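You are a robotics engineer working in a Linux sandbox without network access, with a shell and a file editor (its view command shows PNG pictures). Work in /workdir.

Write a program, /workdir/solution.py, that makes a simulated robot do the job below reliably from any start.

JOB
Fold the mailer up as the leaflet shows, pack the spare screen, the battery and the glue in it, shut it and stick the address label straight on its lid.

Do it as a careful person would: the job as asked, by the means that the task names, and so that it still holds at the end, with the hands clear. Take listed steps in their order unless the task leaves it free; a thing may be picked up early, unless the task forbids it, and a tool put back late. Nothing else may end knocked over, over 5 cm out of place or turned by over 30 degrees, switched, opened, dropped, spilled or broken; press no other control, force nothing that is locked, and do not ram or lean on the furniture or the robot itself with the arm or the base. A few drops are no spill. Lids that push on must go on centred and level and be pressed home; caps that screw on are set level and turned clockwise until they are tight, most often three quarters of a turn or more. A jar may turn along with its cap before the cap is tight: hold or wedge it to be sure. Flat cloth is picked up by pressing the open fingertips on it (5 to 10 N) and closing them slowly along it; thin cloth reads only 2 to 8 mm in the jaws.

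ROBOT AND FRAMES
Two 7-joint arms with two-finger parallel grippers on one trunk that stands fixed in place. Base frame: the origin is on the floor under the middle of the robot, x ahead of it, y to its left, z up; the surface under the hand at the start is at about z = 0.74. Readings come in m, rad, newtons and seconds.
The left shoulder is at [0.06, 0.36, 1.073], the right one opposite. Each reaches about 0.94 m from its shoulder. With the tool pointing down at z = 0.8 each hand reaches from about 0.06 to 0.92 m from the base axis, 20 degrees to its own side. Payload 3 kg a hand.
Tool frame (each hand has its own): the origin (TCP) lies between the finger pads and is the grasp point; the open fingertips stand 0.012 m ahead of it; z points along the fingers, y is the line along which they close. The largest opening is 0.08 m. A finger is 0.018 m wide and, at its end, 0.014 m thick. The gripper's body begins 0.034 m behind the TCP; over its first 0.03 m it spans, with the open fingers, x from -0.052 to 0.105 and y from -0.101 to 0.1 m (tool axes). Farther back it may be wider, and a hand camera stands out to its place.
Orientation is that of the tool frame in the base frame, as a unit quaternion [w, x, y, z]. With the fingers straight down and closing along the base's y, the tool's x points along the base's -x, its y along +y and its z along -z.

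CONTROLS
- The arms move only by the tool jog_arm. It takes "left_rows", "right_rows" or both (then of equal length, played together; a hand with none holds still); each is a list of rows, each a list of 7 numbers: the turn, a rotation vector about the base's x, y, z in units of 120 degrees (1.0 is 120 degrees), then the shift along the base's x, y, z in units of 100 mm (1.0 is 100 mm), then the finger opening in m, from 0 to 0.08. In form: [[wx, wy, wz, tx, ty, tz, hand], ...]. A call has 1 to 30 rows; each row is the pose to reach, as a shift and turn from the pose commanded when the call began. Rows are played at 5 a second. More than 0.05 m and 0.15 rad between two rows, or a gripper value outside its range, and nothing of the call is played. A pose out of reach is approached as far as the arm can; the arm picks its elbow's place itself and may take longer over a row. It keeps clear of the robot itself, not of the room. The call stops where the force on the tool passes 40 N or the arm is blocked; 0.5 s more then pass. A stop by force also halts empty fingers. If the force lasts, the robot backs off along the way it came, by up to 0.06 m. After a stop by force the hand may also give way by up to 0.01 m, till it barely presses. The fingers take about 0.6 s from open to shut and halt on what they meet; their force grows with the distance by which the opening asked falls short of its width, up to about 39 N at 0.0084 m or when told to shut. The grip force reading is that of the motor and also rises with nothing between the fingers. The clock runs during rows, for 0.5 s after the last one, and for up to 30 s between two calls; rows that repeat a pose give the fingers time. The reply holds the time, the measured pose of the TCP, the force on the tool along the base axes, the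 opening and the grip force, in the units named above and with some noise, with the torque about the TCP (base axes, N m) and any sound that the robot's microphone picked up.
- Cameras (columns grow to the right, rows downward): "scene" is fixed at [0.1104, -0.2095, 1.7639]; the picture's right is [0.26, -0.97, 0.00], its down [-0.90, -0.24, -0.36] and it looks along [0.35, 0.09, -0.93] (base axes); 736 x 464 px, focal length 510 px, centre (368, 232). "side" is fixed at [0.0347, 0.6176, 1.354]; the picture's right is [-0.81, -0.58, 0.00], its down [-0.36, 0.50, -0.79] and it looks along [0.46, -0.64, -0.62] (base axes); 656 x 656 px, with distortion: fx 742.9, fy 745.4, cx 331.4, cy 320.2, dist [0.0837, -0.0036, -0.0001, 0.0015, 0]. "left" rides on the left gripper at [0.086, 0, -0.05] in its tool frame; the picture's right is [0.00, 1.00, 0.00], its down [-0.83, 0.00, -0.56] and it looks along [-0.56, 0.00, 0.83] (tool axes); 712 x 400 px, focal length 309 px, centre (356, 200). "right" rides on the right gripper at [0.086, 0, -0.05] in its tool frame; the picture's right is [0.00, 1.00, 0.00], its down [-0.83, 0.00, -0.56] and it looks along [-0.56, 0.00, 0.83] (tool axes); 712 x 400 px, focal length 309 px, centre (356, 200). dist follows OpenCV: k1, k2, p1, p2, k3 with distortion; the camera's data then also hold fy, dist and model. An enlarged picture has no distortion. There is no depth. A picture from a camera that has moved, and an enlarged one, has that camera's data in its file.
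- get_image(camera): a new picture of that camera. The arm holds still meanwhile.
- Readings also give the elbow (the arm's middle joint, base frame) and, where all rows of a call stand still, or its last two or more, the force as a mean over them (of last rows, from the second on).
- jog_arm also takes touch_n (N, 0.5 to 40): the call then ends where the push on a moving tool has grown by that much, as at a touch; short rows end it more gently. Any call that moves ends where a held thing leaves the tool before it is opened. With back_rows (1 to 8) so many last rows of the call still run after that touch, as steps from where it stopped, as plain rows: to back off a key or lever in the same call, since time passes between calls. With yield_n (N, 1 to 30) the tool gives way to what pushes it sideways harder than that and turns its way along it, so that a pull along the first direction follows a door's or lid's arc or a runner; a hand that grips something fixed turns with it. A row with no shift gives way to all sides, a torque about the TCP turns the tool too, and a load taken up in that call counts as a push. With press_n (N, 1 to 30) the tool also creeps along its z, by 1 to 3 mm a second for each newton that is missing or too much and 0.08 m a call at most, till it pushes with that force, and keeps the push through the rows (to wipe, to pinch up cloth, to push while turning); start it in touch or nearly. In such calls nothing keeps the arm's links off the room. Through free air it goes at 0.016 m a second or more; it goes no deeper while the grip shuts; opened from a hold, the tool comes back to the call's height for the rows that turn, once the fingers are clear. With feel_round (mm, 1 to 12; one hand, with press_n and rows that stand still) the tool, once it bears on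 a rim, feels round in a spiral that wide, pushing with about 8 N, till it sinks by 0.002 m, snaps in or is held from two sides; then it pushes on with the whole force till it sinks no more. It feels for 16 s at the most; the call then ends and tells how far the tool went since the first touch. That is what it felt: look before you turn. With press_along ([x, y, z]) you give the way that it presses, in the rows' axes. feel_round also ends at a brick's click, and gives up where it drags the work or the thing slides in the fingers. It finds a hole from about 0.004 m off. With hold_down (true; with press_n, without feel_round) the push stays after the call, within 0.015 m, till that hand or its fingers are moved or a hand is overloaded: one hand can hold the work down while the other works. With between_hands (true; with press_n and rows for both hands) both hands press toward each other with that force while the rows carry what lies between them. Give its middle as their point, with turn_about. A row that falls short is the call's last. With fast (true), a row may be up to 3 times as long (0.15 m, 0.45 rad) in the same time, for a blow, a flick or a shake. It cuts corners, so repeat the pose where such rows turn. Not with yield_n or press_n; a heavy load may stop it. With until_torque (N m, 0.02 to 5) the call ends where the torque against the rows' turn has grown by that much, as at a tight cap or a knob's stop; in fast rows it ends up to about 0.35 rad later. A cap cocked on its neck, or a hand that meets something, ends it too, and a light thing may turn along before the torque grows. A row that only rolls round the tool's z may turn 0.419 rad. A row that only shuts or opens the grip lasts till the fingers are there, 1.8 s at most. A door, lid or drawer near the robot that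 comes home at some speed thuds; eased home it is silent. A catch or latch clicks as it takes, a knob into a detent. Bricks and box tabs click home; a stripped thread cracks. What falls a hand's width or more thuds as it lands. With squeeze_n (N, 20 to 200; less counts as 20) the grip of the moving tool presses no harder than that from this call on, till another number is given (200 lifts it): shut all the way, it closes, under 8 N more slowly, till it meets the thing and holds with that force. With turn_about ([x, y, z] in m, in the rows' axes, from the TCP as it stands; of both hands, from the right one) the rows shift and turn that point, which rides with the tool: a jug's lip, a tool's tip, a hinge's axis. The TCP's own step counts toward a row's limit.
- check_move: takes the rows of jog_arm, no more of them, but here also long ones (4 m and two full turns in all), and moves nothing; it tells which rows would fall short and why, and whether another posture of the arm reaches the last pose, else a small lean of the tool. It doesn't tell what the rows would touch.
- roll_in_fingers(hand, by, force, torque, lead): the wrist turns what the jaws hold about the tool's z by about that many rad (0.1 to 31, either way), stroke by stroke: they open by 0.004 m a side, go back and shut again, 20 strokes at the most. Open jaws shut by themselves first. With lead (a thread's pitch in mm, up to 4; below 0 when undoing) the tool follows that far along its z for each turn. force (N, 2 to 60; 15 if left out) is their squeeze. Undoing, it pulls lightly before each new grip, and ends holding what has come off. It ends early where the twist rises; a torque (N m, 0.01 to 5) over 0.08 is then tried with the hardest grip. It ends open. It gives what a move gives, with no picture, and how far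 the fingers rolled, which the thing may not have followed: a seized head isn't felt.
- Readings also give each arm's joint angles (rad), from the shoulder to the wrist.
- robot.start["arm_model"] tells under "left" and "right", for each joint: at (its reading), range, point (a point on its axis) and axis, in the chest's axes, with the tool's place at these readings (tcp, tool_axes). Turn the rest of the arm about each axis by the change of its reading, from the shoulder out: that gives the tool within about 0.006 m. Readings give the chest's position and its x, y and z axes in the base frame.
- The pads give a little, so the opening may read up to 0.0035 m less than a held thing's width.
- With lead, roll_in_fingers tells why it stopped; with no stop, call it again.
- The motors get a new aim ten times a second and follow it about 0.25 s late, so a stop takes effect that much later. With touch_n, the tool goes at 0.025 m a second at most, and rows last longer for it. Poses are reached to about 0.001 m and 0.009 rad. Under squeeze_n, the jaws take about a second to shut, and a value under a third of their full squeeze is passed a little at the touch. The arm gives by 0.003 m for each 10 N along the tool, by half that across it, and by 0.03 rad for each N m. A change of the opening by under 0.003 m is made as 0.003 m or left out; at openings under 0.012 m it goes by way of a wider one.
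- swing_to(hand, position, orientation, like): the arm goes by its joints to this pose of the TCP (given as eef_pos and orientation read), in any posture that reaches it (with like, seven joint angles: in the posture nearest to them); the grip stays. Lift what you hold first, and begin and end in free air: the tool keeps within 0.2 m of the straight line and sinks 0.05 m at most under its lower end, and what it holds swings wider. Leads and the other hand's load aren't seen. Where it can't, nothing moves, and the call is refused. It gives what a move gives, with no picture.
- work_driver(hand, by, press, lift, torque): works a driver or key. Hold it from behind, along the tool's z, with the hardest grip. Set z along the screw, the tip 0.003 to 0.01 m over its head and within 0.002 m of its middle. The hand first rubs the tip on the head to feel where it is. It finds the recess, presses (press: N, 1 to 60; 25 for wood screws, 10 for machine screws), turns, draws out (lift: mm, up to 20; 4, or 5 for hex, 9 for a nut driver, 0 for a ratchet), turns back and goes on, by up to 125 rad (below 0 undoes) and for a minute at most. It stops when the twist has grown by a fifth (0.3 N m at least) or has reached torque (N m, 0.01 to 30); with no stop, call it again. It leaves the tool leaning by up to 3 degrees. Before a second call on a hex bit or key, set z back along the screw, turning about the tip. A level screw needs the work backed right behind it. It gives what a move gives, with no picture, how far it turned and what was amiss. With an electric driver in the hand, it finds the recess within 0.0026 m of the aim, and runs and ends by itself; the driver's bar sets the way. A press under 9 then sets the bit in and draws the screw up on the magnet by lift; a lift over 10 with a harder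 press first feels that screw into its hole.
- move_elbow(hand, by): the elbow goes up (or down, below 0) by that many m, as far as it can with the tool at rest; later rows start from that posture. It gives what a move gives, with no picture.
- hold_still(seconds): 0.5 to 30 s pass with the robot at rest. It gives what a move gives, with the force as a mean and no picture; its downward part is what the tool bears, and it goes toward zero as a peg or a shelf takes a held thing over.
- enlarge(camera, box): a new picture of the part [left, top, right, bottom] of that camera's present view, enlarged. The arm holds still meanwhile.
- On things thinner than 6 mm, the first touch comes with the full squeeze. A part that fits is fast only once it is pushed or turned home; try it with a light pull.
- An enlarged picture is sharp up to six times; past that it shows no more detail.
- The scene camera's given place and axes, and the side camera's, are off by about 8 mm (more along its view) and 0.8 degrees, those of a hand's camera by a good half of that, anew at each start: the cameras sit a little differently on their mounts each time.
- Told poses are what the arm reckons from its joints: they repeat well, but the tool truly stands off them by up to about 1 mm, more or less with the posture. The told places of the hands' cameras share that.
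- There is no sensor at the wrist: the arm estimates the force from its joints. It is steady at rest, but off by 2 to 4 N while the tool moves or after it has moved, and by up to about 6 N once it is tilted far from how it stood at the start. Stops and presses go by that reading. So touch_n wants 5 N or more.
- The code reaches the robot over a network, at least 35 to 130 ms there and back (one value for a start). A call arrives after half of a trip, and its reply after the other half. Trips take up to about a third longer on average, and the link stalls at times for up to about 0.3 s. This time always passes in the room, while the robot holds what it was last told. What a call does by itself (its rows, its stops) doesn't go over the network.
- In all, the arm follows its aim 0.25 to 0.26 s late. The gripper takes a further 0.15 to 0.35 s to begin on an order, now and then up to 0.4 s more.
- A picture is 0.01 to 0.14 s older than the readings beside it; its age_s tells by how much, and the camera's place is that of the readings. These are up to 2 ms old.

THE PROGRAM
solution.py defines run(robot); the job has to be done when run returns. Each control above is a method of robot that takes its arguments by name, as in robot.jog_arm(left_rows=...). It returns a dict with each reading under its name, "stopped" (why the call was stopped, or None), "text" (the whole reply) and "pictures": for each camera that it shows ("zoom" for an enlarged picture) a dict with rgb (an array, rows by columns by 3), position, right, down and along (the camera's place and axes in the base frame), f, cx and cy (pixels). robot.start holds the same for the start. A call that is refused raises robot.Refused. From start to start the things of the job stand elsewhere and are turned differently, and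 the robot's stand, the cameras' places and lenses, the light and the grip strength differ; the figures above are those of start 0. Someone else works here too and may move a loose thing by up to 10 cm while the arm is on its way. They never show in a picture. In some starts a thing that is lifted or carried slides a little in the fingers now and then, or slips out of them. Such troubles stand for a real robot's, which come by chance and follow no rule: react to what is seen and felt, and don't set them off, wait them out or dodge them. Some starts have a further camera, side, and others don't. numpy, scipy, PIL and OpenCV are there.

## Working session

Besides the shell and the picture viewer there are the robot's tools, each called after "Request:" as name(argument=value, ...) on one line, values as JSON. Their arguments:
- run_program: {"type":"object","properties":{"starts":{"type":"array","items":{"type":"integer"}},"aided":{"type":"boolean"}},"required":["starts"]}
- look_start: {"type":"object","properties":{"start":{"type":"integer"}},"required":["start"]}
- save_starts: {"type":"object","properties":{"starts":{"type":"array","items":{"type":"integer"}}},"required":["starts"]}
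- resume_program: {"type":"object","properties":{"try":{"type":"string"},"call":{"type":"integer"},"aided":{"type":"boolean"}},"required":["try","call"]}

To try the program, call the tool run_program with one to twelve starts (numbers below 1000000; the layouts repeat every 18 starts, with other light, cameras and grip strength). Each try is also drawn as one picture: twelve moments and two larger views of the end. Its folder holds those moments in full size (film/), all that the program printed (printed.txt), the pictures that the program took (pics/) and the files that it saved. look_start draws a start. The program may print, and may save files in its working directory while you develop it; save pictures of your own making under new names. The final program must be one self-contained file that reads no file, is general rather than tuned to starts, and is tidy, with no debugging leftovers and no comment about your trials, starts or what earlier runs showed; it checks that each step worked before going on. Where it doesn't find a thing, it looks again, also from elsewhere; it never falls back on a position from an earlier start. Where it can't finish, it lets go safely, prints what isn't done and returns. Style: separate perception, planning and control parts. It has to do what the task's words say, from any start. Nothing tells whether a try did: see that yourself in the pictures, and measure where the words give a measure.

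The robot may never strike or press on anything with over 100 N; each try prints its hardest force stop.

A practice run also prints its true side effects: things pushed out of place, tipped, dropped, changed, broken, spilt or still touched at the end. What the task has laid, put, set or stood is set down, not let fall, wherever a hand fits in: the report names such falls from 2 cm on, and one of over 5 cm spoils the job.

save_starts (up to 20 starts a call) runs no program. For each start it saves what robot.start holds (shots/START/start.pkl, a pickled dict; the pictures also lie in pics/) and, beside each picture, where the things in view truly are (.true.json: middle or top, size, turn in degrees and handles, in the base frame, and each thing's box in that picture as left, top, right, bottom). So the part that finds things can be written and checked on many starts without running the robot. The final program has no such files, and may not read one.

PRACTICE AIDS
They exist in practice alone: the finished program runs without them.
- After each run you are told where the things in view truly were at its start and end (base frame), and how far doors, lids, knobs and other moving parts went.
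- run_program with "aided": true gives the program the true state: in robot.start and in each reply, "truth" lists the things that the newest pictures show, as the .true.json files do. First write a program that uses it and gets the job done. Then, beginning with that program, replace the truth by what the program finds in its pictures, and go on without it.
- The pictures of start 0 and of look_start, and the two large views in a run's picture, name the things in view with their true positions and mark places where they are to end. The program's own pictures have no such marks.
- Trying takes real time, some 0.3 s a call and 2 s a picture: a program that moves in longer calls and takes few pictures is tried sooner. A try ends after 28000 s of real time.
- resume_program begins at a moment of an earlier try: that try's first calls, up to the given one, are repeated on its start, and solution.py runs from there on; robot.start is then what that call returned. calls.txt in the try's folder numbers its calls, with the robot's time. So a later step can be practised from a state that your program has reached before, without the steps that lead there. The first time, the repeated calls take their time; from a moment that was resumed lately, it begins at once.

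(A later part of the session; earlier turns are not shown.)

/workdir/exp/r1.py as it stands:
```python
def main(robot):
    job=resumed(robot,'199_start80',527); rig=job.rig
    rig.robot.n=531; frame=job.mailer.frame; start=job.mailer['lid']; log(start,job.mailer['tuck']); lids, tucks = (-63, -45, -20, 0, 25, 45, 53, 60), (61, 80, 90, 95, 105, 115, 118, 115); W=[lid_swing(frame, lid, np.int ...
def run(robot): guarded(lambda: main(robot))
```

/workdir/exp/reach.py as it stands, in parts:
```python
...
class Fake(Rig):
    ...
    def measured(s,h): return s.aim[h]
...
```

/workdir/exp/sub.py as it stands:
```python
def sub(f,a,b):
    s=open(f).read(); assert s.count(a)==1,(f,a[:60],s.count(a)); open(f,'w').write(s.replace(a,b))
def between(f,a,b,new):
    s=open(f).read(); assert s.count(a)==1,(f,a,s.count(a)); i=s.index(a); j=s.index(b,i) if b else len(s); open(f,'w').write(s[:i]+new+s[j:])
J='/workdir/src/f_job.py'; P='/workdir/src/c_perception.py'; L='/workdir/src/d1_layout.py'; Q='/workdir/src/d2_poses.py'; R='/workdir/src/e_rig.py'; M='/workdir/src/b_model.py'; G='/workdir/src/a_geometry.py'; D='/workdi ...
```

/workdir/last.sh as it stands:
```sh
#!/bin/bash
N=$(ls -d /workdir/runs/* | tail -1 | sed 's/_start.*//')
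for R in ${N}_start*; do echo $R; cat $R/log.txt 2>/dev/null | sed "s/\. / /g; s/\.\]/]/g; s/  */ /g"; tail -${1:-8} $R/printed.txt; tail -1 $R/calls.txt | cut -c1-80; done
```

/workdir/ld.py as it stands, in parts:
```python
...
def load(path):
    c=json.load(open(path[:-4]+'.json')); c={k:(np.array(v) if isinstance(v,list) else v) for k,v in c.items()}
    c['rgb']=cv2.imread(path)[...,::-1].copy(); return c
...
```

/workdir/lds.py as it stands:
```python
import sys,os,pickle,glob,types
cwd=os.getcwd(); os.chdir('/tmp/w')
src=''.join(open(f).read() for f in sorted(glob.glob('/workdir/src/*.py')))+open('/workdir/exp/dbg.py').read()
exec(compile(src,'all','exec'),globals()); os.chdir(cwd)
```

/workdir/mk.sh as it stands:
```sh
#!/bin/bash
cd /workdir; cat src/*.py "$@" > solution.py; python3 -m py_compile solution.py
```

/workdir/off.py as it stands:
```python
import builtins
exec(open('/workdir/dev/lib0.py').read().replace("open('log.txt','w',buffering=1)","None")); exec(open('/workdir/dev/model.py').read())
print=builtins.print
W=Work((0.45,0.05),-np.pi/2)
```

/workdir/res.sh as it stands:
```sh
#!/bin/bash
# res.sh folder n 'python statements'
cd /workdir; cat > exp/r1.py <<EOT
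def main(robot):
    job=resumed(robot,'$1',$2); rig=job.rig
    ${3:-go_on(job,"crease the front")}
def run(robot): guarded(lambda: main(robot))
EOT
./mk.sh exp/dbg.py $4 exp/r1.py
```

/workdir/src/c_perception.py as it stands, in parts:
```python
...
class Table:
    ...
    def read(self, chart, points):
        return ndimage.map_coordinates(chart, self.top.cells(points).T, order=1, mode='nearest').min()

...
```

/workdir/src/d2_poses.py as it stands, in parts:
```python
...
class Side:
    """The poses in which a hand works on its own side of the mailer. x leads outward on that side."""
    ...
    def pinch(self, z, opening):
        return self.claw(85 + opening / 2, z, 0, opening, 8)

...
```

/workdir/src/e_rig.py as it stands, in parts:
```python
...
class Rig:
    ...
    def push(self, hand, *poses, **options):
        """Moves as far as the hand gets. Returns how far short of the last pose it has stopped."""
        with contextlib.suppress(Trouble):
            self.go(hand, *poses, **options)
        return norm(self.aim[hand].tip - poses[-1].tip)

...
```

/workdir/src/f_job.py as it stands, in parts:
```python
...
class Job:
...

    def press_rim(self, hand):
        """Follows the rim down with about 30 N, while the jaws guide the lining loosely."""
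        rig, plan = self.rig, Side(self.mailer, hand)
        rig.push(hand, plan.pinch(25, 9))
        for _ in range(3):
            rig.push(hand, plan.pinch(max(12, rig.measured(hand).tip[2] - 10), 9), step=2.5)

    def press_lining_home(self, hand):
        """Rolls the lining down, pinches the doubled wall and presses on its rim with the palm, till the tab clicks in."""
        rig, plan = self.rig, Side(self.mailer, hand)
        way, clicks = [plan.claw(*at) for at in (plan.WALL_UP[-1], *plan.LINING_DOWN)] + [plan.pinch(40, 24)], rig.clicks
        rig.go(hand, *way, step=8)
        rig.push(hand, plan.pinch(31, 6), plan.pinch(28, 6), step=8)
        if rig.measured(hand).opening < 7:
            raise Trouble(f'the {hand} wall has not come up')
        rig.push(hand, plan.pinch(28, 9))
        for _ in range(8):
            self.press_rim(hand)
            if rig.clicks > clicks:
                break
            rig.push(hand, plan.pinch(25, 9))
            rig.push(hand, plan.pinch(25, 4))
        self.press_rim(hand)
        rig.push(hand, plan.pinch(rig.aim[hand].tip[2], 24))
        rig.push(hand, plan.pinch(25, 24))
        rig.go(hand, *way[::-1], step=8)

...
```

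```bash
cd /workdir; grep -h -A1 "fold_wing" runs/19[79]_start*/log.txt runs/183_start*/log.txt | grep -o "[LR]wing=[0-9]*([0-9]*)" | tr '\n' ' '; echo; grep -A12 -m1 "fold_wing" runs/199_start80/log.txt | cut -c1-150; python3 - <<'E'
import pickle,glob,sys
sys.path.insert(0,'/workdir/exp')
exec(open('/workdir/exp/off.py').read())
for d in sorted(glob.glob('/workdir/runs/19[79]_start*')):
    out=[]
    for f in sorted(glob.glob(d+'/truth*.pkl'),key=lambda f:int(f.split('truth')[1][:-4])):
        b,c,T,t=pickle.load(open(f,'rb'))
        if T.get('left wing',0)>60 or T.get('right wing',0)>60: out.append('%s/%s'%tuple('%.0f'%T[k] if k in T else '-' for k in('left wing','right wing')))
    print(d[-11:],*out)
E
```

```text
Lwing=94(91) Rwing=94(89) Rwing=94(89) Lwing=95(91) Rwing=94(89) Lwing=94(91) Rwing=92(88) Lwing=92(88) Rwing=96(90) Lwing=93(89) Rwing=93(90) Lwing=95(90) Rwing=91(90) Lwing=92(88) Rwing=93(88) Lwing=95(90) Lwing=95(90) Rwing=92(89) Lwing=93(90) Rwing=95(89) Lwing=93(90) Rwing=92(89) Lwing=95(91) Rwing=92(88) Rwing=88(85) Lwing=91(89) Rwing=95(90) Rwing=95(91) Lwing=93(89) Rwing=92(89) Lwing=92(89) Rwing=93(88) Lwing=95(91) Rwing=91(87) 
#395 fold_wing left
  #400 STOP stopped in row 12 (right hand): the held thing left the tool; the commanded pose is now the measured one
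  #404 STOP stopped in row 1 (right hand): the held thing left the tool; the commanded pose is now the measured one
#417 look 438,17,-88 s0.93 err 3,1,-0 LID=-65(-63) Lwing=95(91) Rbe=96(89) |F19 in 0.00,0.00,0.00
#417 fold_wing right
#434 look 440,17,-87 s0.92 err 3,1,1 LID=-65(-63) Rbe=96(89) Rwing=88(85) |F28 in 0.00,0.00,0.00
#434 pack spare screen
#465 look 439,17,-87 s0.76 err 2,1,1 Rbe=96(89) |F3 in 0.67,0.00,0.06
#465 pack battery
#496 look 439,17,-87 s0.77 err 3,0,1 Rbe=96(89) |F2 in 0.18,0.57,0.08
#496 pack glue
#527 look 439,17,-87 s0.77 err 3,0,1 Rbe=96(89) |F3 in 0.13,0.13,0.74
#527 shut_lid
197_start63 91/0 91/89 91/89 91/89 90/89 90/89 90/89 90/89 90/89
197_start64 90/0 89/89 89/89 89/89 89/89 89/89 89/89 89/89 89/89
197_start65 91/0 91/89 91/89 91/89 91/89 91/89 91/89 91/89
197_start68 91/0 91/88 91/88 91/88 91/88 91/89 91/89 91/89
197_start72 88/0 88/90 88/90 88/90 88/90 89/90 89/90 89/90
197_start73 89/0 89/90 89/90 89/90 89/90 89/90 89/90 89/90
199_start74 90/-0 90/90 90/90 90/90 90/90 90/90 90/89 90/89
199_start75 88/0 88/88 88/88 88/88 88/88 88/88 89/89 89/89 89/89
199_start76 90/0 90/89 90/89 90/89 90/89 90/89 90/89 90/89
199_start77 90/0 89/89 89/89 89/89 89/89 89/89 89/89 89/89
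199_start78 90/0 89/89 89/89 89/89 89/89 89/89 89/89 89/89
199_start79 91/0 91/88 91/88 91/88 91/88 91/89 91/89 91/89
199_start80 91/0 91/85 91/85 91/85 91/85 91/85 91/89 91/89 91/89
199_start81 89/0 89/90 89/90 89/90 89/90 89/90 89/90 89/90 89/90
```

```bash
cd /workdir; ./res.sh 199_start75 351 "traced(job); job.attempt(job.lock_sides)"
```

```text
(no output)
```

Request:
resume_program(try="199_start75", call=351, aided=true)

```text
start 75: the program ran to its end; ended at 879 s after 92 calls; force stops 0; side effects: none; picture: runs/207_start75/film.png
truly, at the start (base frame, m): mailer middle [0.685, -0.036, 0.741], turned 130.0 degrees; spare screen middle [0.485, 0.183, 0.748], turned 38.0 degrees; mailer inside top [0.682, -0.038, 0.743], turned 130.0 degrees; battery middle [0.709, 0.175, 0.748], turned -41.0 degrees; glue middle [0.554, 0.331, 0.749], turned -89.0 degrees; address label middle [0.53, -0.467, 0.815], turned -95.0 degrees; mailer left lid wing middle [0.626, -0.216, 0.741], turned to 0.0 degrees (shut 90.0, open 0.0); mailer right inner wall middle [0.563, 0.112, 0.741], turned to -0.0 degrees (shut 90.0, open 0.0); label feeder middle [0.571, -0.47, 0.777], turned -95.0 degrees; mailer tuck flap middle [0.502, -0.187, 0.741], turned to -0.0 degrees (shut 90.0, open 0.0); mailer right wall top middle [0.585, 0.085, 0.741], turned to -0.0 degrees (shut 90.0, open 0.0); mailer lid middle [0.561, -0.139, 0.741], turned to -0.0 degrees (shut 90.0, open 0.0); mailer right front ear middle [0.679, 0.097, 0.741], turned to -0.0 degrees (shut 90.0, open 0.0); mailer left back ear middle [0.692, -0.169, 0.741], turned to 0.0 degrees (shut 90.0, open 0.0); mailer right outer wall middle [0.608, 0.057, 0.741], turned to -0.0 degrees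 (shut 90.0, open 0.0); mailer back wall middle [0.622, -0.088, 0.741], turned to -0.0 degrees (shut 90.0, open 0.0)
truly, at the end (base frame, m): mailer middle [0.479, 0.019, 0.741], turned -89.0 degrees; spare screen middle [0.763, 0.461, 0.748], turned -180.0 degrees; mailer inside top [0.483, 0.019, 0.743], turned -89.0 degrees; battery middle [0.42, 0.478, 0.748], turned -90.0 degrees; glue middle [0.581, 0.44, 0.749], turned 0.0 degrees; address label middle [0.53, -0.467, 0.815], turned -95.0 degrees; mailer right lid wing middle [0.529, -0.081, 0.853], turned to 0.4 degrees (shut 90.0, open 0.0); mailer left lid wing middle [0.526, 0.12, 0.853], turned to 0.1 degrees (shut 90.0, open 0.0); mailer right wall top middle [0.48, -0.067, 0.807], turned to 86.9 degrees (shut 90.0, open 0.0); mailer left wall top middle [0.478, 0.104, 0.808], turned to 70.0 degrees (shut 90.0, open 0.0); mailer right outer wall middle [0.481, -0.07, 0.774], turned to 89.6 degrees (shut 90.0, open 0.0); mailer right front ear middle [0.453, -0.067, 0.773], turned to 89.4 degrees (shut 90.0, open 0.0); mailer left outer wall middle [0.478, 0.107, 0.774], turned to 89.9 degrees (shut 90.0, open 0.0); mailer right inner wall middle [0.48, -0.063, 0.775], turned to 92.5 degrees (shut 90.0, open 0.0); mailer left inner wall middle [0.478, 0.1, 0.777], turned to 109.0 degrees (shut 90.0, open 0.0); mailer left front ear middle [0.45, 0.103, 0.773], turned to 89.5 degrees (shut 90.0, open 0.0)
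truly, parts that move: mailer left lid wing turns from 90 (shut) to 0 (open) degrees: 0 at the start, 0 to 0.2 on the way, 0.1 at the end; mailer right inner wall turns from 90 (shut) to 0 (open) degrees: -0 at the start, -0 to 140.4 on the way, 92.5 at the end; mailer tuck flap turns from 90 (shut) to 0 (open) degrees: -0 at the start, -0.1 to 32.9 on the way, 12.2 at the end; mailer right wall top turns from 90 (shut) to 0 (open) degrees: -0 at the start, -1 to 89.5 on the way, 86.9 at the end; mailer lid turns from 90 (shut) to 0 (open) degrees: -0 at the start, -0 to 12.2 on the way, 3.5 at the end; mailer right front ear turns from 90 (shut) to 0 (open) degrees: -0 at the start, -45.1 to 154.7 on the way, 89.4 at the end; mailer left back ear turns from 90 (shut) to 0 (open) degrees: 0 at the start, -35.5 to 151.5 on the way, 89.5 at the end; mailer right outer wall turns from 90 (shut) to 0 (open) degrees: -0 at the start, -0.1 to 90.5 on the way, 89.6 at the end
```

```bash
cd /workdir; ./last.sh | cut -c1-230 | sed -n '1,5p;24,52p'
```

```text
/workdir/runs/207_start75
#352 lock_sides
#352 raise_sides
#353 l[241 -16 10] r[241 -16 10] box[-0 -0 2]y-0t0 Liw=28 Riw=28 Lfe=88 Lbe=89 Rfe=91 Rbe=88 
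#354 l[ 74 -16 65] r[ 74 -16 65] box[1 1 1]y-0t0 Liw=74 Riw=73 Lfe=89 Lbe=89 Ltop=6 Low=88 Rtop=6 Row=89 Rfe=91 Rbe=89 
 #372 heard: click
#372 r[ 85 -16 16] re[-0 0 8]F[ 3 -5 24]o10.9g5 box[ 1 -0 2]y1t0 Liw=59 Riw=92 Lfe=89 Lbe=89 Ltop=4 Low=88 Rtop=88 Row=90 Rfe=90 Rbe=90 
#373 r[ 85 -16 14] re[-1 0 10]F[ 4 -6 28]o11.1g5 box[ 1 -0 2]y1t0 Liw=59 Riw=91 Lfe=89 Lbe=89 Ltop=4 Low=88 Rtop=89 Row=90 Rfe=90 Rbe=90 
#374 r[ 85 -16 14] re[-1 0 10]F[ 4 -6 28]o11.1g5 box[ 1 -0 2]y1t0 Liw=59 Riw=91 Lfe=89 Lbe=89 Ltop=4 Low=88 Rtop=89 Row=90 Rfe=90 Rbe=90 
#375 r[ 85 -16 25] box[-0 -0 2]y-0t0 Liw=59 Riw=91 Lfe=89 Lbe=89 Ltop=4 Low=88 Rtop=89 Row=90 Rfe=89 Rbe=89 
#376 r[ 85 -16 14] re[-1 -0 9]F[ 3 -7 24]o10.4g2 box[-0 -0 1]y-0t0 Liw=58 Riw=91 Lfe=89 Lbe=89 Ltop=4 Low=89 Rtop=89 Row=90 Rfe=90 Rbe=90 
#377 r[ 85 -16 14] re[-1 0 10]F[ 4 -7 26]o10.4g3 box[-0 -0 1]y-0t0 Liw=58 Riw=91 Lfe=89 Lbe=89 Ltop=4 Low=89 Rtop=90 Row=90 Rfe=90 Rbe=90 
#378 r[ 85 -16 14] re[-1 0 10]F[ 4 -7 26]o10.4g3 box[-0 -0 1]y-0t0 Liw=58 Riw=91 Lfe=89 Lbe=89 Ltop=4 Low=89 Rtop=90 Row=90 Rfe=90 Rbe=90 
#379 r[ 85 -16 14] box[-1 -0 1]y-0t0 Liw=57 Riw=91 Lfe=89 Lbe=89 Ltop=4 Low=90 Rtop=88 Row=90 Rfe=90 Rbe=90 
#380 r[ 85 -16 25] box[-0 -0 1]y-0t0 Liw=57 Riw=92 Lfe=89 Lbe=89 Ltop=4 Low=90 Rtop=88 Row=90 Rfe=89 Rbe=89 
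#381 r[ 74 -16 65] box[ 1 -0 1]y1t0 Liw=60 Riw=92 Lfe=89 Lbe=89 Ltop=4 Low=88 Rtop=88 Row=90 Rfe=89 Rbe=89 
rim 88/92
#382 r[ 77 -16 70] box[ 2 -0 1]y-0t0 Liw=60 Riw=92 Lfe=89 Lbe=89 Ltop=4 Low=87 Rtop=88 Row=90 Rfe=89 Rbe=89 
#382 press_lining_home left
#383 l[ 85 -16 40] box[-6 -1 1]y-1t0 Liw=140 Riw=92 Lfe=90 Lbe=90 Ltop=11 Low=90 Rtop=87 Row=90 Rfe=89 Rbe=89 
#384 l[ 85 -16 28] le[-1 2 5]F[-3 1 15]o10.7g10 box[-1 2 1]y-0t0 Liw=124 Riw=92 Lfe=90 Lbe=90 Ltop=52 Low=90 Rtop=87 Row=90 Rfe=89 Rbe=89 
#385 l[ 85 -16 28] box[-1 2 2]y1t0 Liw=122 Riw=92 Lfe=90 Lbe=90 Ltop=58 Low=90 Rtop=87 Row=90 Rfe=89 Rbe=89 
#386 l[ 85 -16 25] le[-1 2 8]F[-7 -2 21]o8.8g19 box[-1 2 1]y1t0 Liw=120 Riw=92 Lfe=90 Lbe=90 Ltop=59 Low=90 Rtop=87 Row=90 Rfe=89 Rbe=89 
#387 l[ 85 -16 23] le[-1 2 9]F[-8 -3 26]o8.8g20 box[-1 2 1]y1t0 Liw=120 Riw=92 Lfe=90 Lbe=90 Ltop=60 Low=90 Rtop=87 Row=90 Rfe=89 Rbe=89 
#388 l[ 85 -16 22] le[-0 2 10]F[-6 -2 26]o8.8g20 box[-1 2 1]y1t0 Liw=119 Riw=92 Lfe=90 Lbe=90 Ltop=60 Low=90 Rtop=87 Row=90 Rfe=89 Rbe=89 
#389 l[ 85 -16 21] le[1 1 7]F[-4 -3 21]o8.8g20 box[-0 2 1]y1t0 Liw=119 Riw=92 Lfe=90 Lbe=90 Ltop=60 Low=90 Rtop=87 Row=90 Rfe=89 Rbe=89 
#390 l[ 85 -16 25] le[1 1 4]F[-2 0 10]o8.8g20 box[-0 2 1]y1t0 Liw=119 Riw=92 Lfe=90 Lbe=90 Ltop=60 Low=90 Rtop=87 Row=90 Rfe=89 Rbe=89 
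#391 l[ 85 -16 25] le[1 1 4]F[-1 -0 10]o9.0g12 box[-0 2 1]y1t0 Liw=119 Riw=92 Lfe=90 Lbe=90 Ltop=60 Low=90 Rtop=87 Row=90 Rfe=89 Rbe=89 
#392 l[ 85 -16 25] box[-0 1 2]y-0t0 Liw=123 Riw=92 Lfe=90 Lbe=90 Ltop=53 Low=90 Rtop=87 Row=90 Rfe=89 Rbe=89 
#393 l[ 85 -16 19] le[0 1 7]F[-3 -5 23]o11.2g6 box[-0 1 2]y-0t0 Liw=108 Riw=92 Lfe=90 Lbe=90 Ltop=70 Low=90 Rtop=87 Row=90 Rfe=89 Rbe=89 
#394 l[ 85 -16 16] le[ 1 1 10]F[-4 -4 29]o11.4g6 box[-0 1 2]y-0t0 Liw=108 Riw=92 Lfe=90 Lbe=90 Ltop=70 Low=90 Rtop=87 Row=90 Rfe=89 Rbe=89 
#395 l[ 85 -16 16] le[ 1 1 10]F[-4 -4 29]o11.2g6 box[-0 1 2]y-0t0 Liw=108 Riw=92 Lfe=90 Lbe=90 Ltop=70 Low=90 Rtop=87 Row=90 Rfe=89 Rbe=89 
#396 l[ 85 -16 25] le[1 0 1]F[ 0 -1 7]o10.9g4 box[ 1 -0 2]y-0t0 Liw=109 Riw=92 Lfe=90 Lbe=90 Ltop=69 Low=90 Rtop=87 Row=90 Rfe=89 Rbe=89 
#397 l[ 85 -16 25] le[0 0 1]F[-0 -3 6]o9.2g13 box[-0 1 1]y-0t0 Liw=110 Riw=92 Lfe=90 Lbe=90 Ltop=70 Low=90 Rtop=87 Row=90 Rfe=89 Rbe=89 
```

```bash
cd /workdir; ./last.sh | cut -c1-230 | sed -n '6,23p;53,100p' | sed 's/Lfe=.. Lbe=.. //; s/Rfe=.. Rbe=.. //'
```

```text
#355 l[ 77 -16 70] box[1 1 1]y-0t0 Liw=58 Riw=72 Ltop=4 Low=88 Rtop=6 Row=89 
#355 press_lining_home right
#356 r[ 85 -16 40] box[ 8 -0 1]y-0t0 Liw=62 Riw=140 Ltop=5 Low=83 Rtop=9 Row=90 
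#357 r[ 85 -16 28] re[2 1 3]F[ 5 -1 9]o15.5g14 box[ 6 -0 1]y1t0 Liw=64 Riw=129 Ltop=5 Low=83 Rtop=38 Row=90 
#358 r[ 85 -16 28] box[ 5 -0 1]y1t0 Liw=64 Riw=127 Ltop=5 Low=83 Rtop=44 Row=90 
#359 r[ 85 -16 25] re[1 1 4]F[ 5 -2 12]o11.7g8 box[3 1 1]y1t0 Liw=61 Riw=124 Ltop=4 Low=86 Rtop=50 Row=90 
#360 r[ 85 -16 19] re[0 1 8]F[ 6 -2 20]o11.4g7 box[2 1 1]y1t0 Liw=61 Riw=122 Ltop=4 Low=86 Rtop=54 Row=90 
#361 r[ 85 -16 17] re[ 0 1 10]F[ 7 -3 25]o11.4g7 box[2 1 1]y1t0 Liw=61 Riw=121 Ltop=4 Low=86 Rtop=54 Row=90 
#362 r[ 85 -16 17] re[ 0 1 10]F[ 6 -3 24]o11.4g7 box[2 1 1]y1t0 Liw=60 Riw=121 Ltop=4 Low=86 Rtop=55 Row=90 
#363 r[ 85 -16 25] re[0 1 2]F[3 1 7]o11.1g7 box[2 1 2]y1t0 Liw=60 Riw=121 Ltop=4 Low=87 Rtop=55 Row=90 
#364 r[ 85 -16 25] re[0 1 2]F[ 1 -1 7]o8.8g12 box[-0 -0 1]y1t0 Liw=58 Riw=120 Ltop=4 Low=88 Rtop=59 Row=90 
#365 r[ 85 -16 25] box[ 1 -0 1]y1t0 Liw=60 Riw=122 Ltop=4 Low=87 Rtop=54 Row=90 
#366 r[ 85 -16 17] re[-0 0 9]F[ 5 -4 24]o11.7g7 box[ 1 -0 1]y1t0 Liw=59 Riw=111 Ltop=4 Low=87 Rtop=66 Row=90 
#367 r[ 85 -16 16] re[-0 0 10]F[ 5 -5 26]o11.9g8 box[ 1 -0 1]y1t0 Liw=59 Riw=107 Ltop=4 Low=87 Rtop=69 Row=90 
#368 r[ 85 -16 16] re[-0 1 10]F[ 5 -5 26]o11.9g7 box[ 1 -0 1]y1t0 Liw=59 Riw=107 Ltop=4 Low=88 Rtop=69 Row=90 
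#369 r[ 85 -16 25] box[ 1 -0 1]y1t0 Liw=59 Riw=111 Ltop=4 Low=88 Rtop=69 Row=90 
#370 r[ 85 -16 25] box[ 1 -0 1]y-0t0 Liw=59 Riw=112 Ltop=4 Low=88 Rtop=68 Row=90 
#371 r[ 85 -16 25] box[ 1 -0 1]y-0t0 Liw=59 Riw=113 Ltop=4 Low=88 Rtop=67 Row=90 
#398 l[ 85 -16 25] box[-0 1 2]y-0t0 Liw=110 Riw=92 Ltop=70 Low=90 Rtop=87 Row=90 
#399 l[ 85 -16 16] le[ 0 1 10]F[-2 -6 26]o9.2g20 box[-0 1 2]y-0t0 Liw=110 Riw=92 Ltop=70 Low=90 Rtop=87 Row=90 
#400 l[ 85 -16 16] le[ 0 1 10]F[-3 -6 29]o9.2g20 box[-0 1 2]y-0t0 Liw=110 Riw=92 Ltop=70 Low=90 Rtop=87 Row=90 
#401 l[ 85 -16 16] le[ 0 1 10]F[-3 -6 28]o9.2g20 box[-0 1 2]y-0t0 Liw=109 Riw=92 Ltop=71 Low=90 Rtop=87 Row=90 
#402 l[ 85 -16 25] box[-0 1 2]y-0t0 Liw=109 Riw=92 Ltop=71 Low=90 Rtop=87 Row=90 
#403 l[ 85 -16 25] le[0 0 1]F[ 1 -2 6]o9.2g12 box[-0 1 1]y-0t0 Liw=109 Riw=92 Ltop=71 Low=90 Rtop=87 Row=90 
#404 l[ 85 -16 25] box[-0 1 2]y-0t0 Liw=109 Riw=92 Ltop=71 Low=90 Rtop=87 Row=90 
#405 l[ 85 -16 16] le[ 0 0 10]F[-4 -7 28]o9.2g20 box[1 1 2]y1t0 Liw=109 Riw=92 Ltop=71 Low=90 Rtop=87 Row=90 
#406 l[ 85 -16 16] le[ 0 0 10]F[-3 -7 29]o9.2g20 box[1 1 2]y1t0 Liw=109 Riw=92 Ltop=71 Low=90 Rtop=87 Row=90 
#407 l[ 85 -16 16] le[ 0 0 10]F[-3 -6 28]o9.2g20 box[1 1 2]y1t0 Liw=109 Riw=92 Ltop=71 Low=90 Rtop=87 Row=90 
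#408 l[ 85 -16 25] le[0 0 1]F[ 1 -2 6]o9.2g20 box[1 1 1]y1t0 Liw=109 Riw=92 Ltop=72 Low=90 Rtop=87 Row=90 
#409 l[ 85 -16 25] le[0 0 1]F[ 1 -1 6]o9.4g12 box[1 1 2]y-0t0 Liw=109 Riw=92 Ltop=72 Low=90 Rtop=87 Row=90 
#410 l[ 85 -16 25] box[1 1 1]y-0t0 Liw=109 Riw=92 Ltop=72 Low=90 Rtop=87 Row=90 
#411 l[ 85 -16 16] le[ 0 0 10]F[-3 -7 28]o9.2g20 box[1 1 2]y1t0 Liw=109 Riw=92 Ltop=72 Low=90 Rtop=87 Row=90 
#412 l[ 85 -16 16] le[ 1 0 10]F[-3 -7 29]o9.2g20 box[1 1 2]y1t0 Liw=108 Riw=92 Ltop=72 Low=90 Rtop=87 Row=90 
#413 l[ 85 -16 16] le[ 1 0 10]F[-3 -6 29]o9.2g20 box[1 1 2]y1t0 Liw=108 Riw=92 Ltop=72 Low=90 Rtop=87 Row=90 
#414 l[ 85 -16 25] le[1 0 1]F[ 1 -1 6]o9.2g20 box[1 1 2]y-0t0 Liw=108 Riw=92 Ltop=72 Low=90 Rtop=87 Row=90 
#415 l[ 85 -16 25] le[0 0 1]F[ 2 -2 5]o9.4g12 box[1 1 1]y-0t0 Liw=108 Riw=92 Ltop=72 Low=90 Rtop=87 Row=90 
#416 l[ 85 -16 25] box[1 1 1]y-0t0 Liw=108 Riw=92 Ltop=72 Low=90 Rtop=87 Row=90 
#417 l[ 85 -16 16] le[ 1 0 10]F[-3 -7 28]o9.2g20 box[1 1 2]y-0t0 Liw=108 Riw=92 Ltop=72 Low=90 Rtop=87 Row=90 
#418 l[ 85 -16 16] le[ 1 0 10]F[-3 -6 28]o9.2g20 box[1 1 2]y-0t0 Liw=107 Riw=92 Ltop=73 Low=90 Rtop=87 Row=90 
#419 l[ 85 -16 16] le[ 1 0 10]F[-3 -6 28]o9.2g20 box[1 1 2]y-0t0 Liw=107 Riw=92 Ltop=73 Low=90 Rtop=87 Row=90 
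#420 l[ 85 -16 25] le[1 0 1]F[ 2 -1 6]o9.2g20 box[1 1 2]y-0t0 Liw=107 Riw=92 Ltop=73 Low=90 Rtop=87 Row=90 
#421 l[ 85 -16 25] le[0 0 1]F[ 2 -1 6]o9.4g12 box[1 1 2]y-0t0 Liw=107 Riw=92 Ltop=73 Low=90 Rtop=87 Row=90 
#422 l[ 85 -16 25] box[1 1 2]y-0t0 Liw=107 Riw=92 Ltop=73 Low=90 Rtop=87 Row=90 
 #423 STOP stopped in row 4 (left hand): the held thing left the tool; the commanded pose is now the measured one
 #424 STOP stopped in row 4 (left hand): the held thing left the tool; the commanded pose is now the measured one
#425 l[ 85 -16 16] le[ 1 0 10]F[-1 -5 22]o9.2g20 box[1 1 2]y-0t0 Liw=106 Riw=92 Ltop=74 Low=90 Rtop=87 Row=90 
#426 l[ 85 -16 16] le[ 1 0 10]F[-1 -4 19]o9.2g20 box[1 1 2]y-0t0 Liw=106 Riw=92 Ltop=74 Low=90 Rtop=87 Row=90 
#427 l[ 85 -16 16] le[ 1 0 10]F[-1 -4 22]o9.2g20 box[1 1 2]y-0t0 Liw=106 Riw=92 Ltop=74 Low=90 Rtop=87 Row=90 
#428 l[ 85 -16 25] box[-0 -0 2]y-0t0 Liw=106 Riw=92 Ltop=75 Low=90 Rtop=87 Row=90 
#429 l[ 85 -16 25] box[-0 -0 2]y1t0 Liw=106 Riw=92 Ltop=74 Low=90 Rtop=87 Row=90 
#430 l[ 85 -16 25] box[-0 -0 2]y1t0 Liw=106 Riw=92 Ltop=74 Low=90 Rtop=87 Row=90 
#431 l[ 85 -16 16] le[1 0 9]F[-1 -4 21]o9.2g20 box[1 1 2]y1t0 Liw=106 Riw=92 Ltop=74 Low=90 Rtop=87 Row=90 
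#432 l[ 85 -16 16] le[ 1 0 10]F[-1 -4 21]o9.2g20 box[1 1 2]y1t0 Liw=106 Riw=92 Ltop=75 Low=90 Rtop=87 Row=90 
#433 l[ 85 -16 16] le[ 1 0 10]F[-1 -4 21]o9.2g20 box[1 1 2]y1t0 Liw=106 Riw=92 Ltop=75 Low=90 Rtop=87 Row=90 
#434 l[ 85 -16 25] box[-0 -0 2]y1t0 Liw=106 Riw=92 Ltop=75 Low=90 Rtop=87 Row=90 
#435 l[ 85 -16 25] box[-0 -0 2]y1t0 Liw=106 Riw=92 Ltop=75 Low=90 Rtop=87 Row=90 
#436 l[ 85 -16 25] box[-0 -0 2]y1t0 Liw=106 Riw=92 Ltop=75 Low=90 Rtop=87 Row=90 
#437 l[ 85 -16 17] le[-0 -0 9]F[-2 -6 18]o9.2g20 box[-0 -0 1]y1t0 Liw=106 Riw=92 Ltop=75 Low=90 Rtop=87 Row=90 
#438 l[ 85 -16 16] le[ 0 -0 10]F[-3 -7 20]o9.2g20 box[-0 -0 1]y1t0 Liw=106 Riw=92 Ltop=75 Low=90 Rtop=87 Row=90 
#439 l[ 85 -16 16] le[ 0 -0 10]F[-3 -7 21]o9.2g20 box[-0 -0 1]y1t0 Liw=106 Riw=92 Ltop=75 Low=90 Rtop=87 Row=90 
#440 l[ 85 -16 16] box[-0 -0 1]y1t0 Liw=107 Riw=92 Ltop=72 Low=90 Rtop=87 Row=90 
#441 l[ 85 -16 25] box[ 1 -0 1]y1t0 Liw=109 Riw=92 Ltop=70 Low=90 Rtop=87 Row=90 
#442 l[ 74 -16 65] box[ 1 -0 1]y1t0 Liw=109 Riw=92 Ltop=70 Low=90 Rtop=87 Row=90 
rim 70/109
#443 l[192 -16 134] r[192 -16 134] box[ 2 -0 1]y1t0 Liw=109 Riw=92 Lfe=90 Ltop=70 Low=90 Rtop=87 Row=90 Rfe=89 
443 879.1 s jog_arm
```

```bash
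cd /workdir; cp runs/199_start75/state351.pkl runs/207_start75/; ./res.sh 207_start75 351 "
    plan=Side(job.mailer,'left'); rig.aim['left']=plan.pinch(25,9); rig.robot.n=398
    for o in (9,4,9,4,12,12,4,11,4,10,4,13,10,10,7,10,16,10,16,9,16,11):
        rig.push('left',plan.pinch(25,o)); a=(rig.measured('left').opening,rig.reply['left_gripper_force']); rig.wait(1); log(o,'%.1f g%.0f'%a,'-> %.1f g%.0f'%(rig.measured('left').opening,rig.reply['left_gripper_force']),rig.robot.angles(rig.robot.n))
"
```

```text
(no output)
```

Request:
resume_program(try="207_start75", call=398, aided=true)

```text
start 75: the program ran to its end; ended at 886 s after 45 calls; force stops 0; side effects: order mailer left side is still touched; order mailer left inner is still touched; order mailer left roll is still touched; picture: runs/208_start75/film.png
truly, at the start (base frame, m): mailer middle [0.685, -0.036, 0.741], turned 130.0 degrees; spare screen middle [0.485, 0.183, 0.748], turned 38.0 degrees; mailer inside top [0.682, -0.038, 0.743], turned 130.0 degrees; battery middle [0.709, 0.175, 0.748], turned -41.0 degrees; glue middle [0.554, 0.331, 0.749], turned -89.0 degrees; address label middle [0.53, -0.467, 0.815], turned -95.0 degrees; mailer left lid wing middle [0.626, -0.216, 0.741], turned to 0.0 degrees (shut 90.0, open 0.0); mailer right inner wall middle [0.563, 0.112, 0.741], turned to -0.0 degrees (shut 90.0, open 0.0); label feeder middle [0.571, -0.47, 0.777], turned -95.0 degrees; mailer tuck flap middle [0.502, -0.187, 0.741], turned to -0.0 degrees (shut 90.0, open 0.0); mailer right wall top middle [0.585, 0.085, 0.741], turned to -0.0 degrees (shut 90.0, open 0.0); mailer lid middle [0.561, -0.139, 0.741], turned to -0.0 degrees (shut 90.0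, open 0.0); mailer right front ear middle [0.679, 0.097, 0.741], turned to -0.0 degrees (shut 90.0, open 0.0); mailer left back ear middle [0.692, -0.169, 0.741], turned to 0.0 degrees (shut 90.0, open 0.0); mailer right outer wall middle [0.608, 0.057, 0.741], turned to -0.0 degrees (shut 90.0, open 0.0); mailer back wall middle [0.622, -0.088, 0.741], turned to -0.0 degrees (shut 90.0, open 0.0)
truly, at the end (base frame, m): mailer middle [0.481, 0.021, 0.742], turned -90.0 degrees; spare screen middle [0.763, 0.461, 0.748], turned -180.0 degrees; mailer inside top [0.485, 0.021, 0.743], turned -90.0 degrees; battery middle [0.42, 0.478, 0.748], turned -90.0 degrees; glue middle [0.581, 0.44, 0.749], turned 0.0 degrees; address label middle [0.53, -0.467, 0.815], turned -95.0 degrees; mailer left front ear middle [0.453, 0.106, 0.773], turned to 89.5 degrees (shut 90.0, open 0.0); mailer left inner wall middle [0.481, 0.101, 0.778], turned to 113.5 degrees (shut 90.0, open 0.0); mailer left outer wall middle [0.481, 0.109, 0.774], turned to 90.0 degrees (shut 90.0, open 0.0); mailer right wall top middle [0.481, -0.064, 0.807], turned to 86.8 degrees (shut 90.0, open 0.0); mailer left wall top middle [0.481, 0.106, 0.808], turned to 63.7 degrees (shut 90.0, open 0.0); mailer right inner wall middle [0.481, -0.061, 0.775], turned to 92.5 degrees (shut 90.0, open 0.0); mailer right front ear middle [0.453, -0.064, 0.773], turned to 89.4 degrees (shut 90.0, open 0.0); mailer right outer wall middle [0.481, -0.068, 0.774], turned to 89.6 degrees (shut 90.0, open 0.0); mailer left back ear middle [0.509, 0.106, 0.773], turned to 89.5 degrees (shut 90.0, open 0.0); mailer right back ear middle [0.509, -0.064, 0.773], turned to 89.4 degrees (shut 90.0, open 0.0)
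truly, parts that move: mailer left lid wing turns from 90 (shut) to 0 (open) degrees: 0 at the start, 0 to 0.2 on the way, 0.2 at the end; mailer right inner wall turns from 90 (shut) to 0 (open) degrees: -0 at the start, -0 to 140.4 on the way, 92.5 at the end; mailer tuck flap turns from 90 (shut) to 0 (open) degrees: -0 at the start, -0 to 12.2 on the way, 12.2 at the end; mailer right wall top turns from 90 (shut) to 0 (open) degrees: -0 at the start, -1 to 89.5 on the way, 86.8 at the end; mailer lid turns from 90 (shut) to 0 (open) degrees: -0 at the start, -0 to 3.5 on the way, 3.5 at the end; mailer right front ear turns from 90 (shut) to 0 (open) degrees: -0 at the start, -0 to 91.3 on the way, 89.4 at the end; mailer left back ear turns from 90 (shut) to 0 (open) degrees: 0 at the start, 0 to 90 on the way, 89.5 at the end; mailer right outer wall turns from 90 (shut) to 0 (open) degrees: -0 at the start, -0 to 90.5 on the way, 89.6 at the end
```

```bash
cd /workdir; ./last.sh | cut -c1-230 | sed 's/Lfe=.. Lbe=.. //; s/Rfe=.. Rbe=.. //'
```

```text
/workdir/runs/208_start75
9 9.2 g20 -> 9.2 g20 Lfe=90 Liw=110 Low=90 Rtop=87 Ltop=70 Riw=92 Rfe=89 Row=90 Lbe=90 Rbe=89
4 9.2 g12 -> 9.2 g13 Lfe=90 Liw=110 Low=90 Rtop=87 Ltop=70 Riw=92 Rfe=89 Row=90 Lbe=90 Rbe=89
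9 9.2 g20 -> 9.2 g20 Lfe=90 Liw=110 Low=90 Rtop=87 Ltop=70 Riw=92 Rfe=89 Row=90 Lbe=90 Rbe=89
4 9.2 g13 -> 9.2 g12 Lfe=90 Liw=110 Low=90 Rtop=87 Ltop=70 Riw=92 Rfe=89 Row=90 Lbe=90 Rbe=89
12 9.5 g1 -> 12.2 g0 Lfe=90 Liw=114 Low=90 Rtop=87 Ltop=63 Riw=92 Rfe=89 Row=90 Lbe=90 Rbe=89
12 12.2 g0 -> 12.2 g0 Lfe=90 Liw=114 Low=90 Rtop=87 Ltop=63 Riw=92 Rfe=89 Row=90 Lbe=90 Rbe=89
4 9.2 g12 -> 9.2 g12 Lfe=90 Liw=116 Low=90 Rtop=87 Ltop=64 Riw=92 Rfe=89 Row=90 Lbe=90 Rbe=89
11 11.4 g1 -> 11.4 g1 Lfe=90 Liw=113 Low=90 Rtop=87 Ltop=64 Riw=92 Rfe=89 Row=90 Lbe=90 Rbe=89
4 9.2 g12 -> 9.2 g12 Lfe=90 Liw=115 Low=90 Rtop=87 Ltop=65 Riw=92 Rfe=89 Row=90 Lbe=90 Rbe=89
10 9.2 g8 -> 9.4 g1 Lfe=90 Liw=116 Low=90 Rtop=87 Ltop=63 Riw=92 Rfe=89 Row=90 Lbe=90 Rbe=89
4 9.0 g12 -> 9.0 g12 Lfe=90 Liw=117 Low=90 Rtop=87 Ltop=63 Riw=92 Rfe=89 Row=90 Lbe=90 Rbe=89
13 13.3 g0 -> 13.3 g0 Lfe=90 Liw=114 Low=90 Rtop=87 Ltop=63 Riw=92 Rfe=89 Row=90 Lbe=90 Rbe=89
10 9.2 g8 -> 10.5 g0 Lfe=90 Liw=115 Low=90 Rtop=87 Ltop=64 Riw=92 Rfe=89 Row=90 Lbe=90 Rbe=89
10 10.5 g0 -> 10.5 g0 Lfe=90 Liw=115 Low=90 Rtop=87 Ltop=64 Riw=92 Rfe=89 Row=90 Lbe=90 Rbe=89
7 9.2 g14 -> 9.2 g6 Lfe=90 Liw=115 Low=90 Rtop=87 Ltop=65 Riw=92 Rfe=89 Row=90 Lbe=90 Rbe=89
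10 9.2 g7 -> 10.4 g0 Lfe=90 Liw=116 Low=90 Rtop=87 Ltop=63 Riw=92 Rfe=89 Row=90 Lbe=90 Rbe=89
16 16.5 g0 -> 16.5 g1 Lfe=90 Liw=111 Low=90 Rtop=87 Ltop=63 Riw=92 Rfe=89 Row=90 Lbe=90 Rbe=89
10 9.9 g2 -> 9.9 g1 Lfe=90 Liw=115 Low=90 Rtop=87 Ltop=64 Riw=92 Rfe=89 Row=90 Lbe=90 Rbe=89
16 16.0 g1 -> 16.0 g0 Lfe=90 Liw=111 Low=90 Rtop=87 Ltop=64 Riw=92 Rfe=89 Row=90 Lbe=90 Rbe=89
9 9.2 g9 -> 9.5 g1 Lfe=90 Liw=116 Low=90 Rtop=87 Ltop=63 Riw=92 Rfe=89 Row=90 Lbe=90 Rbe=89
16 16.7 g0 -> 16.7 g0 Lfe=90 Liw=112 Low=90 Rtop=87 Ltop=63 Riw=92 Rfe=89 Row=90 Lbe=90 Rbe=89
11 11.2 g1 -> 11.2 g1 Lfe=90 Liw=114 Low=90 Rtop=87 Ltop=64 Riw=92 Rfe=89 Row=90 Lbe=90 Rbe=89
443 885.5 s hold_still
```

```bash
cd /workdir; python3 - <<'E'
exec(open('/workdir/exp/sub.py').read())
between(J,"    def press_rim(self, hand):","    def press_lining_home",'''    def press_rim(self, hand):
        """Follows the rim down with about 30 N, while the jaws guide the lining loosely."""
        rig, plan = self.rig, Side(self.mailer, hand)
        rig.push(hand, plan.pinch(25, 10))
        for _ in range(3):
            rig.push(hand, plan.pinch(max(12, rig.measured(hand).tip[2] - 10), 10), step=2.5)

''')
sub(J,"""            rig.push(hand, plan.pinch(25, 9))
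            rig.push(hand, plan.pinch(25, 4))""","""            rig.push(hand, plan.pinch(25, 10))
            rig.push(hand, plan.pinch(25, 4))""")
sub(J,"rig.push(hand, plan.pinch(28, 9))","rig.push(hand, plan.pinch(28, 10))")
E
grep -h -E "press_lining_home|click|^rim" runs/19[79]_start*/log.txt | awk '/press_lining/{s=substr($1,2);h=$3} /click/{c=substr($1,2)} /^rim/{printf "%s:%d(%s) ", substr(h,1,1), c-s, $2; c=0}'; echo
./res.sh 199_start75 351 "traced(job); job.attempt(job.lock_sides)"
```

```text
r:13(83/96) l:16(89/90) r:12(88/91) l:13(90/90) r:17(88/92) l:18(88/91) r:18(88/92) l:18(89/90) r:19(83/96) l:25(81/98) r:17(88/92) l:11(88/91) r:24(87/92) l:20(89/91) r:17(88/92) l:-381(43/73) l:11(89/90) r:19(87/92) l:17(89/91) r:17(88/92) l:12(89/90) r:11(88/91) l:17(89/90) r:18(88/92) l:17(89/90) r:12(88/91) l:12(89/90) r:12(87/92) l:12(89/90) 
```

Request:
resume_program(try="199_start75", call=351, aided=true)

```text
start 75: the program ran to its end; ended at 920 s after 122 calls; force stops 0; side effects: none; picture: runs/209_start75/film.png
truly, at the start (base frame, m): mailer middle [0.685, -0.036, 0.741], turned 130.0 degrees; spare screen middle [0.485, 0.183, 0.748], turned 38.0 degrees; mailer inside top [0.682, -0.038, 0.743], turned 130.0 degrees; battery middle [0.709, 0.175, 0.748], turned -41.0 degrees; glue middle [0.554, 0.331, 0.749], turned -89.0 degrees; address label middle [0.53, -0.467, 0.815], turned -95.0 degrees; mailer left lid wing middle [0.626, -0.216, 0.741], turned to 0.0 degrees (shut 90.0, open 0.0); mailer right inner wall middle [0.563, 0.112, 0.741], turned to -0.0 degrees (shut 90.0, open 0.0); label feeder middle [0.571, -0.47, 0.777], turned -95.0 degrees; mailer tuck flap middle [0.502, -0.187, 0.741], turned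 to -0.0 degrees (shut 90.0, open 0.0); mailer right wall top middle [0.585, 0.085, 0.741], turned to -0.0 degrees (shut 90.0, open 0.0); mailer lid middle [0.561, -0.139, 0.741], turned to -0.0 degrees (shut 90.0, open 0.0); mailer right front ear middle [0.679, 0.097, 0.741], turned to -0.0 degrees (shut 90.0, open 0.0); mailer left back ear middle [0.692, -0.169, 0.741], turned to 0.0 degrees (shut 90.0, open 0.0); mailer right outer wall middle [0.608, 0.057, 0.741], turned to -0.0 degrees (shut 90.0, open 0.0); mailer back wall middle [0.622, -0.088, 0.741], turned to -0.0 degrees (shut 90.0, open 0.0)
truly, at the end (base frame, m): mailer middle [0.477, 0.017, 0.741], turned -90.0 degrees; spare screen middle [0.763, 0.461, 0.748], turned -180.0 degrees; mailer inside top [0.481, 0.017, 0.743], turned -90.0 degrees; battery middle [0.42, 0.478, 0.748], turned -90.0 degrees; glue middle [0.581, 0.44, 0.749], turned 0.0 degrees; address label middle [0.53, -0.467, 0.815], turned -95.0 degrees; mailer right wall top middle [0.476, -0.112, 0.796], turned to 39.4 degrees (shut 90.0, open 0.0); mailer left wall top middle [0.478, 0.145, 0.796], turned to 40.2 degrees (shut 90.0, open 0.0); mailer right lid wing middle [0.534, -0.084, 0.853], turned to 0.4 degrees (shut 90.0, open 0.0); mailer right inner wall middle [0.476, -0.081, 0.808], turned to 72.6 degrees (shut 90.0, open 0.0); mailer left lid wing middle [0.536, 0.117, 0.853], turned to 0.1 degrees (shut 90.0, open 0.0); mailer left inner wall middle [0.478, 0.114, 0.808], turned to 73.0 degrees (shut 90.0, open 0.0); mailer right outer wall middle [0.476, -0.092, 0.767], turned to 51.8 degrees (shut 90.0, open 0.0); mailer left outer wall middle [0.478, 0.125, 0.767], turned to 51.8 degrees (shut 90.0, open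 0.0); mailer right front ear middle [0.448, -0.068, 0.773], turned to 90.9 degrees (shut 90.0, open 0.0); mailer right back ear middle [0.507, -0.069, 0.775], turned to 88.1 degrees (shut 90.0, open 0.0)
truly, parts that move: mailer left lid wing turns from 90 (shut) to 0 (open) degrees: 0 at the start, 0 to 0.2 on the way, 0.1 at the end; mailer right inner wall turns from 90 (shut) to 0 (open) degrees: -0 at the start, -0 to 140.2 on the way, 72.6 at the end; mailer tuck flap turns from 90 (shut) to 0 (open) degrees: -0 at the start, -0 to 12.2 on the way, 12.2 at the end; mailer right wall top turns from 90 (shut) to 0 (open) degrees: -0 at the start, -1 to 69.6 on the way, 39.4 at the end; mailer lid turns from 90 (shut) to 0 (open) degrees: -0 at the start, -0 to 3.5 on the way, 3.5 at the end; mailer right front ear turns from 90 (shut) to 0 (open) degrees: -0 at the start, -0 to 91.3 on the way, 90.9 at the end; mailer left back ear turns from 90 (shut) to 0 (open) degrees: 0 at the start, 0 to 90 on the way, 88.8 at the end; mailer right outer wall turns from 90 (shut) to 0 (open) degrees: -0 at the start, -0 to 90.5 on the way, 51.8 at the end
```

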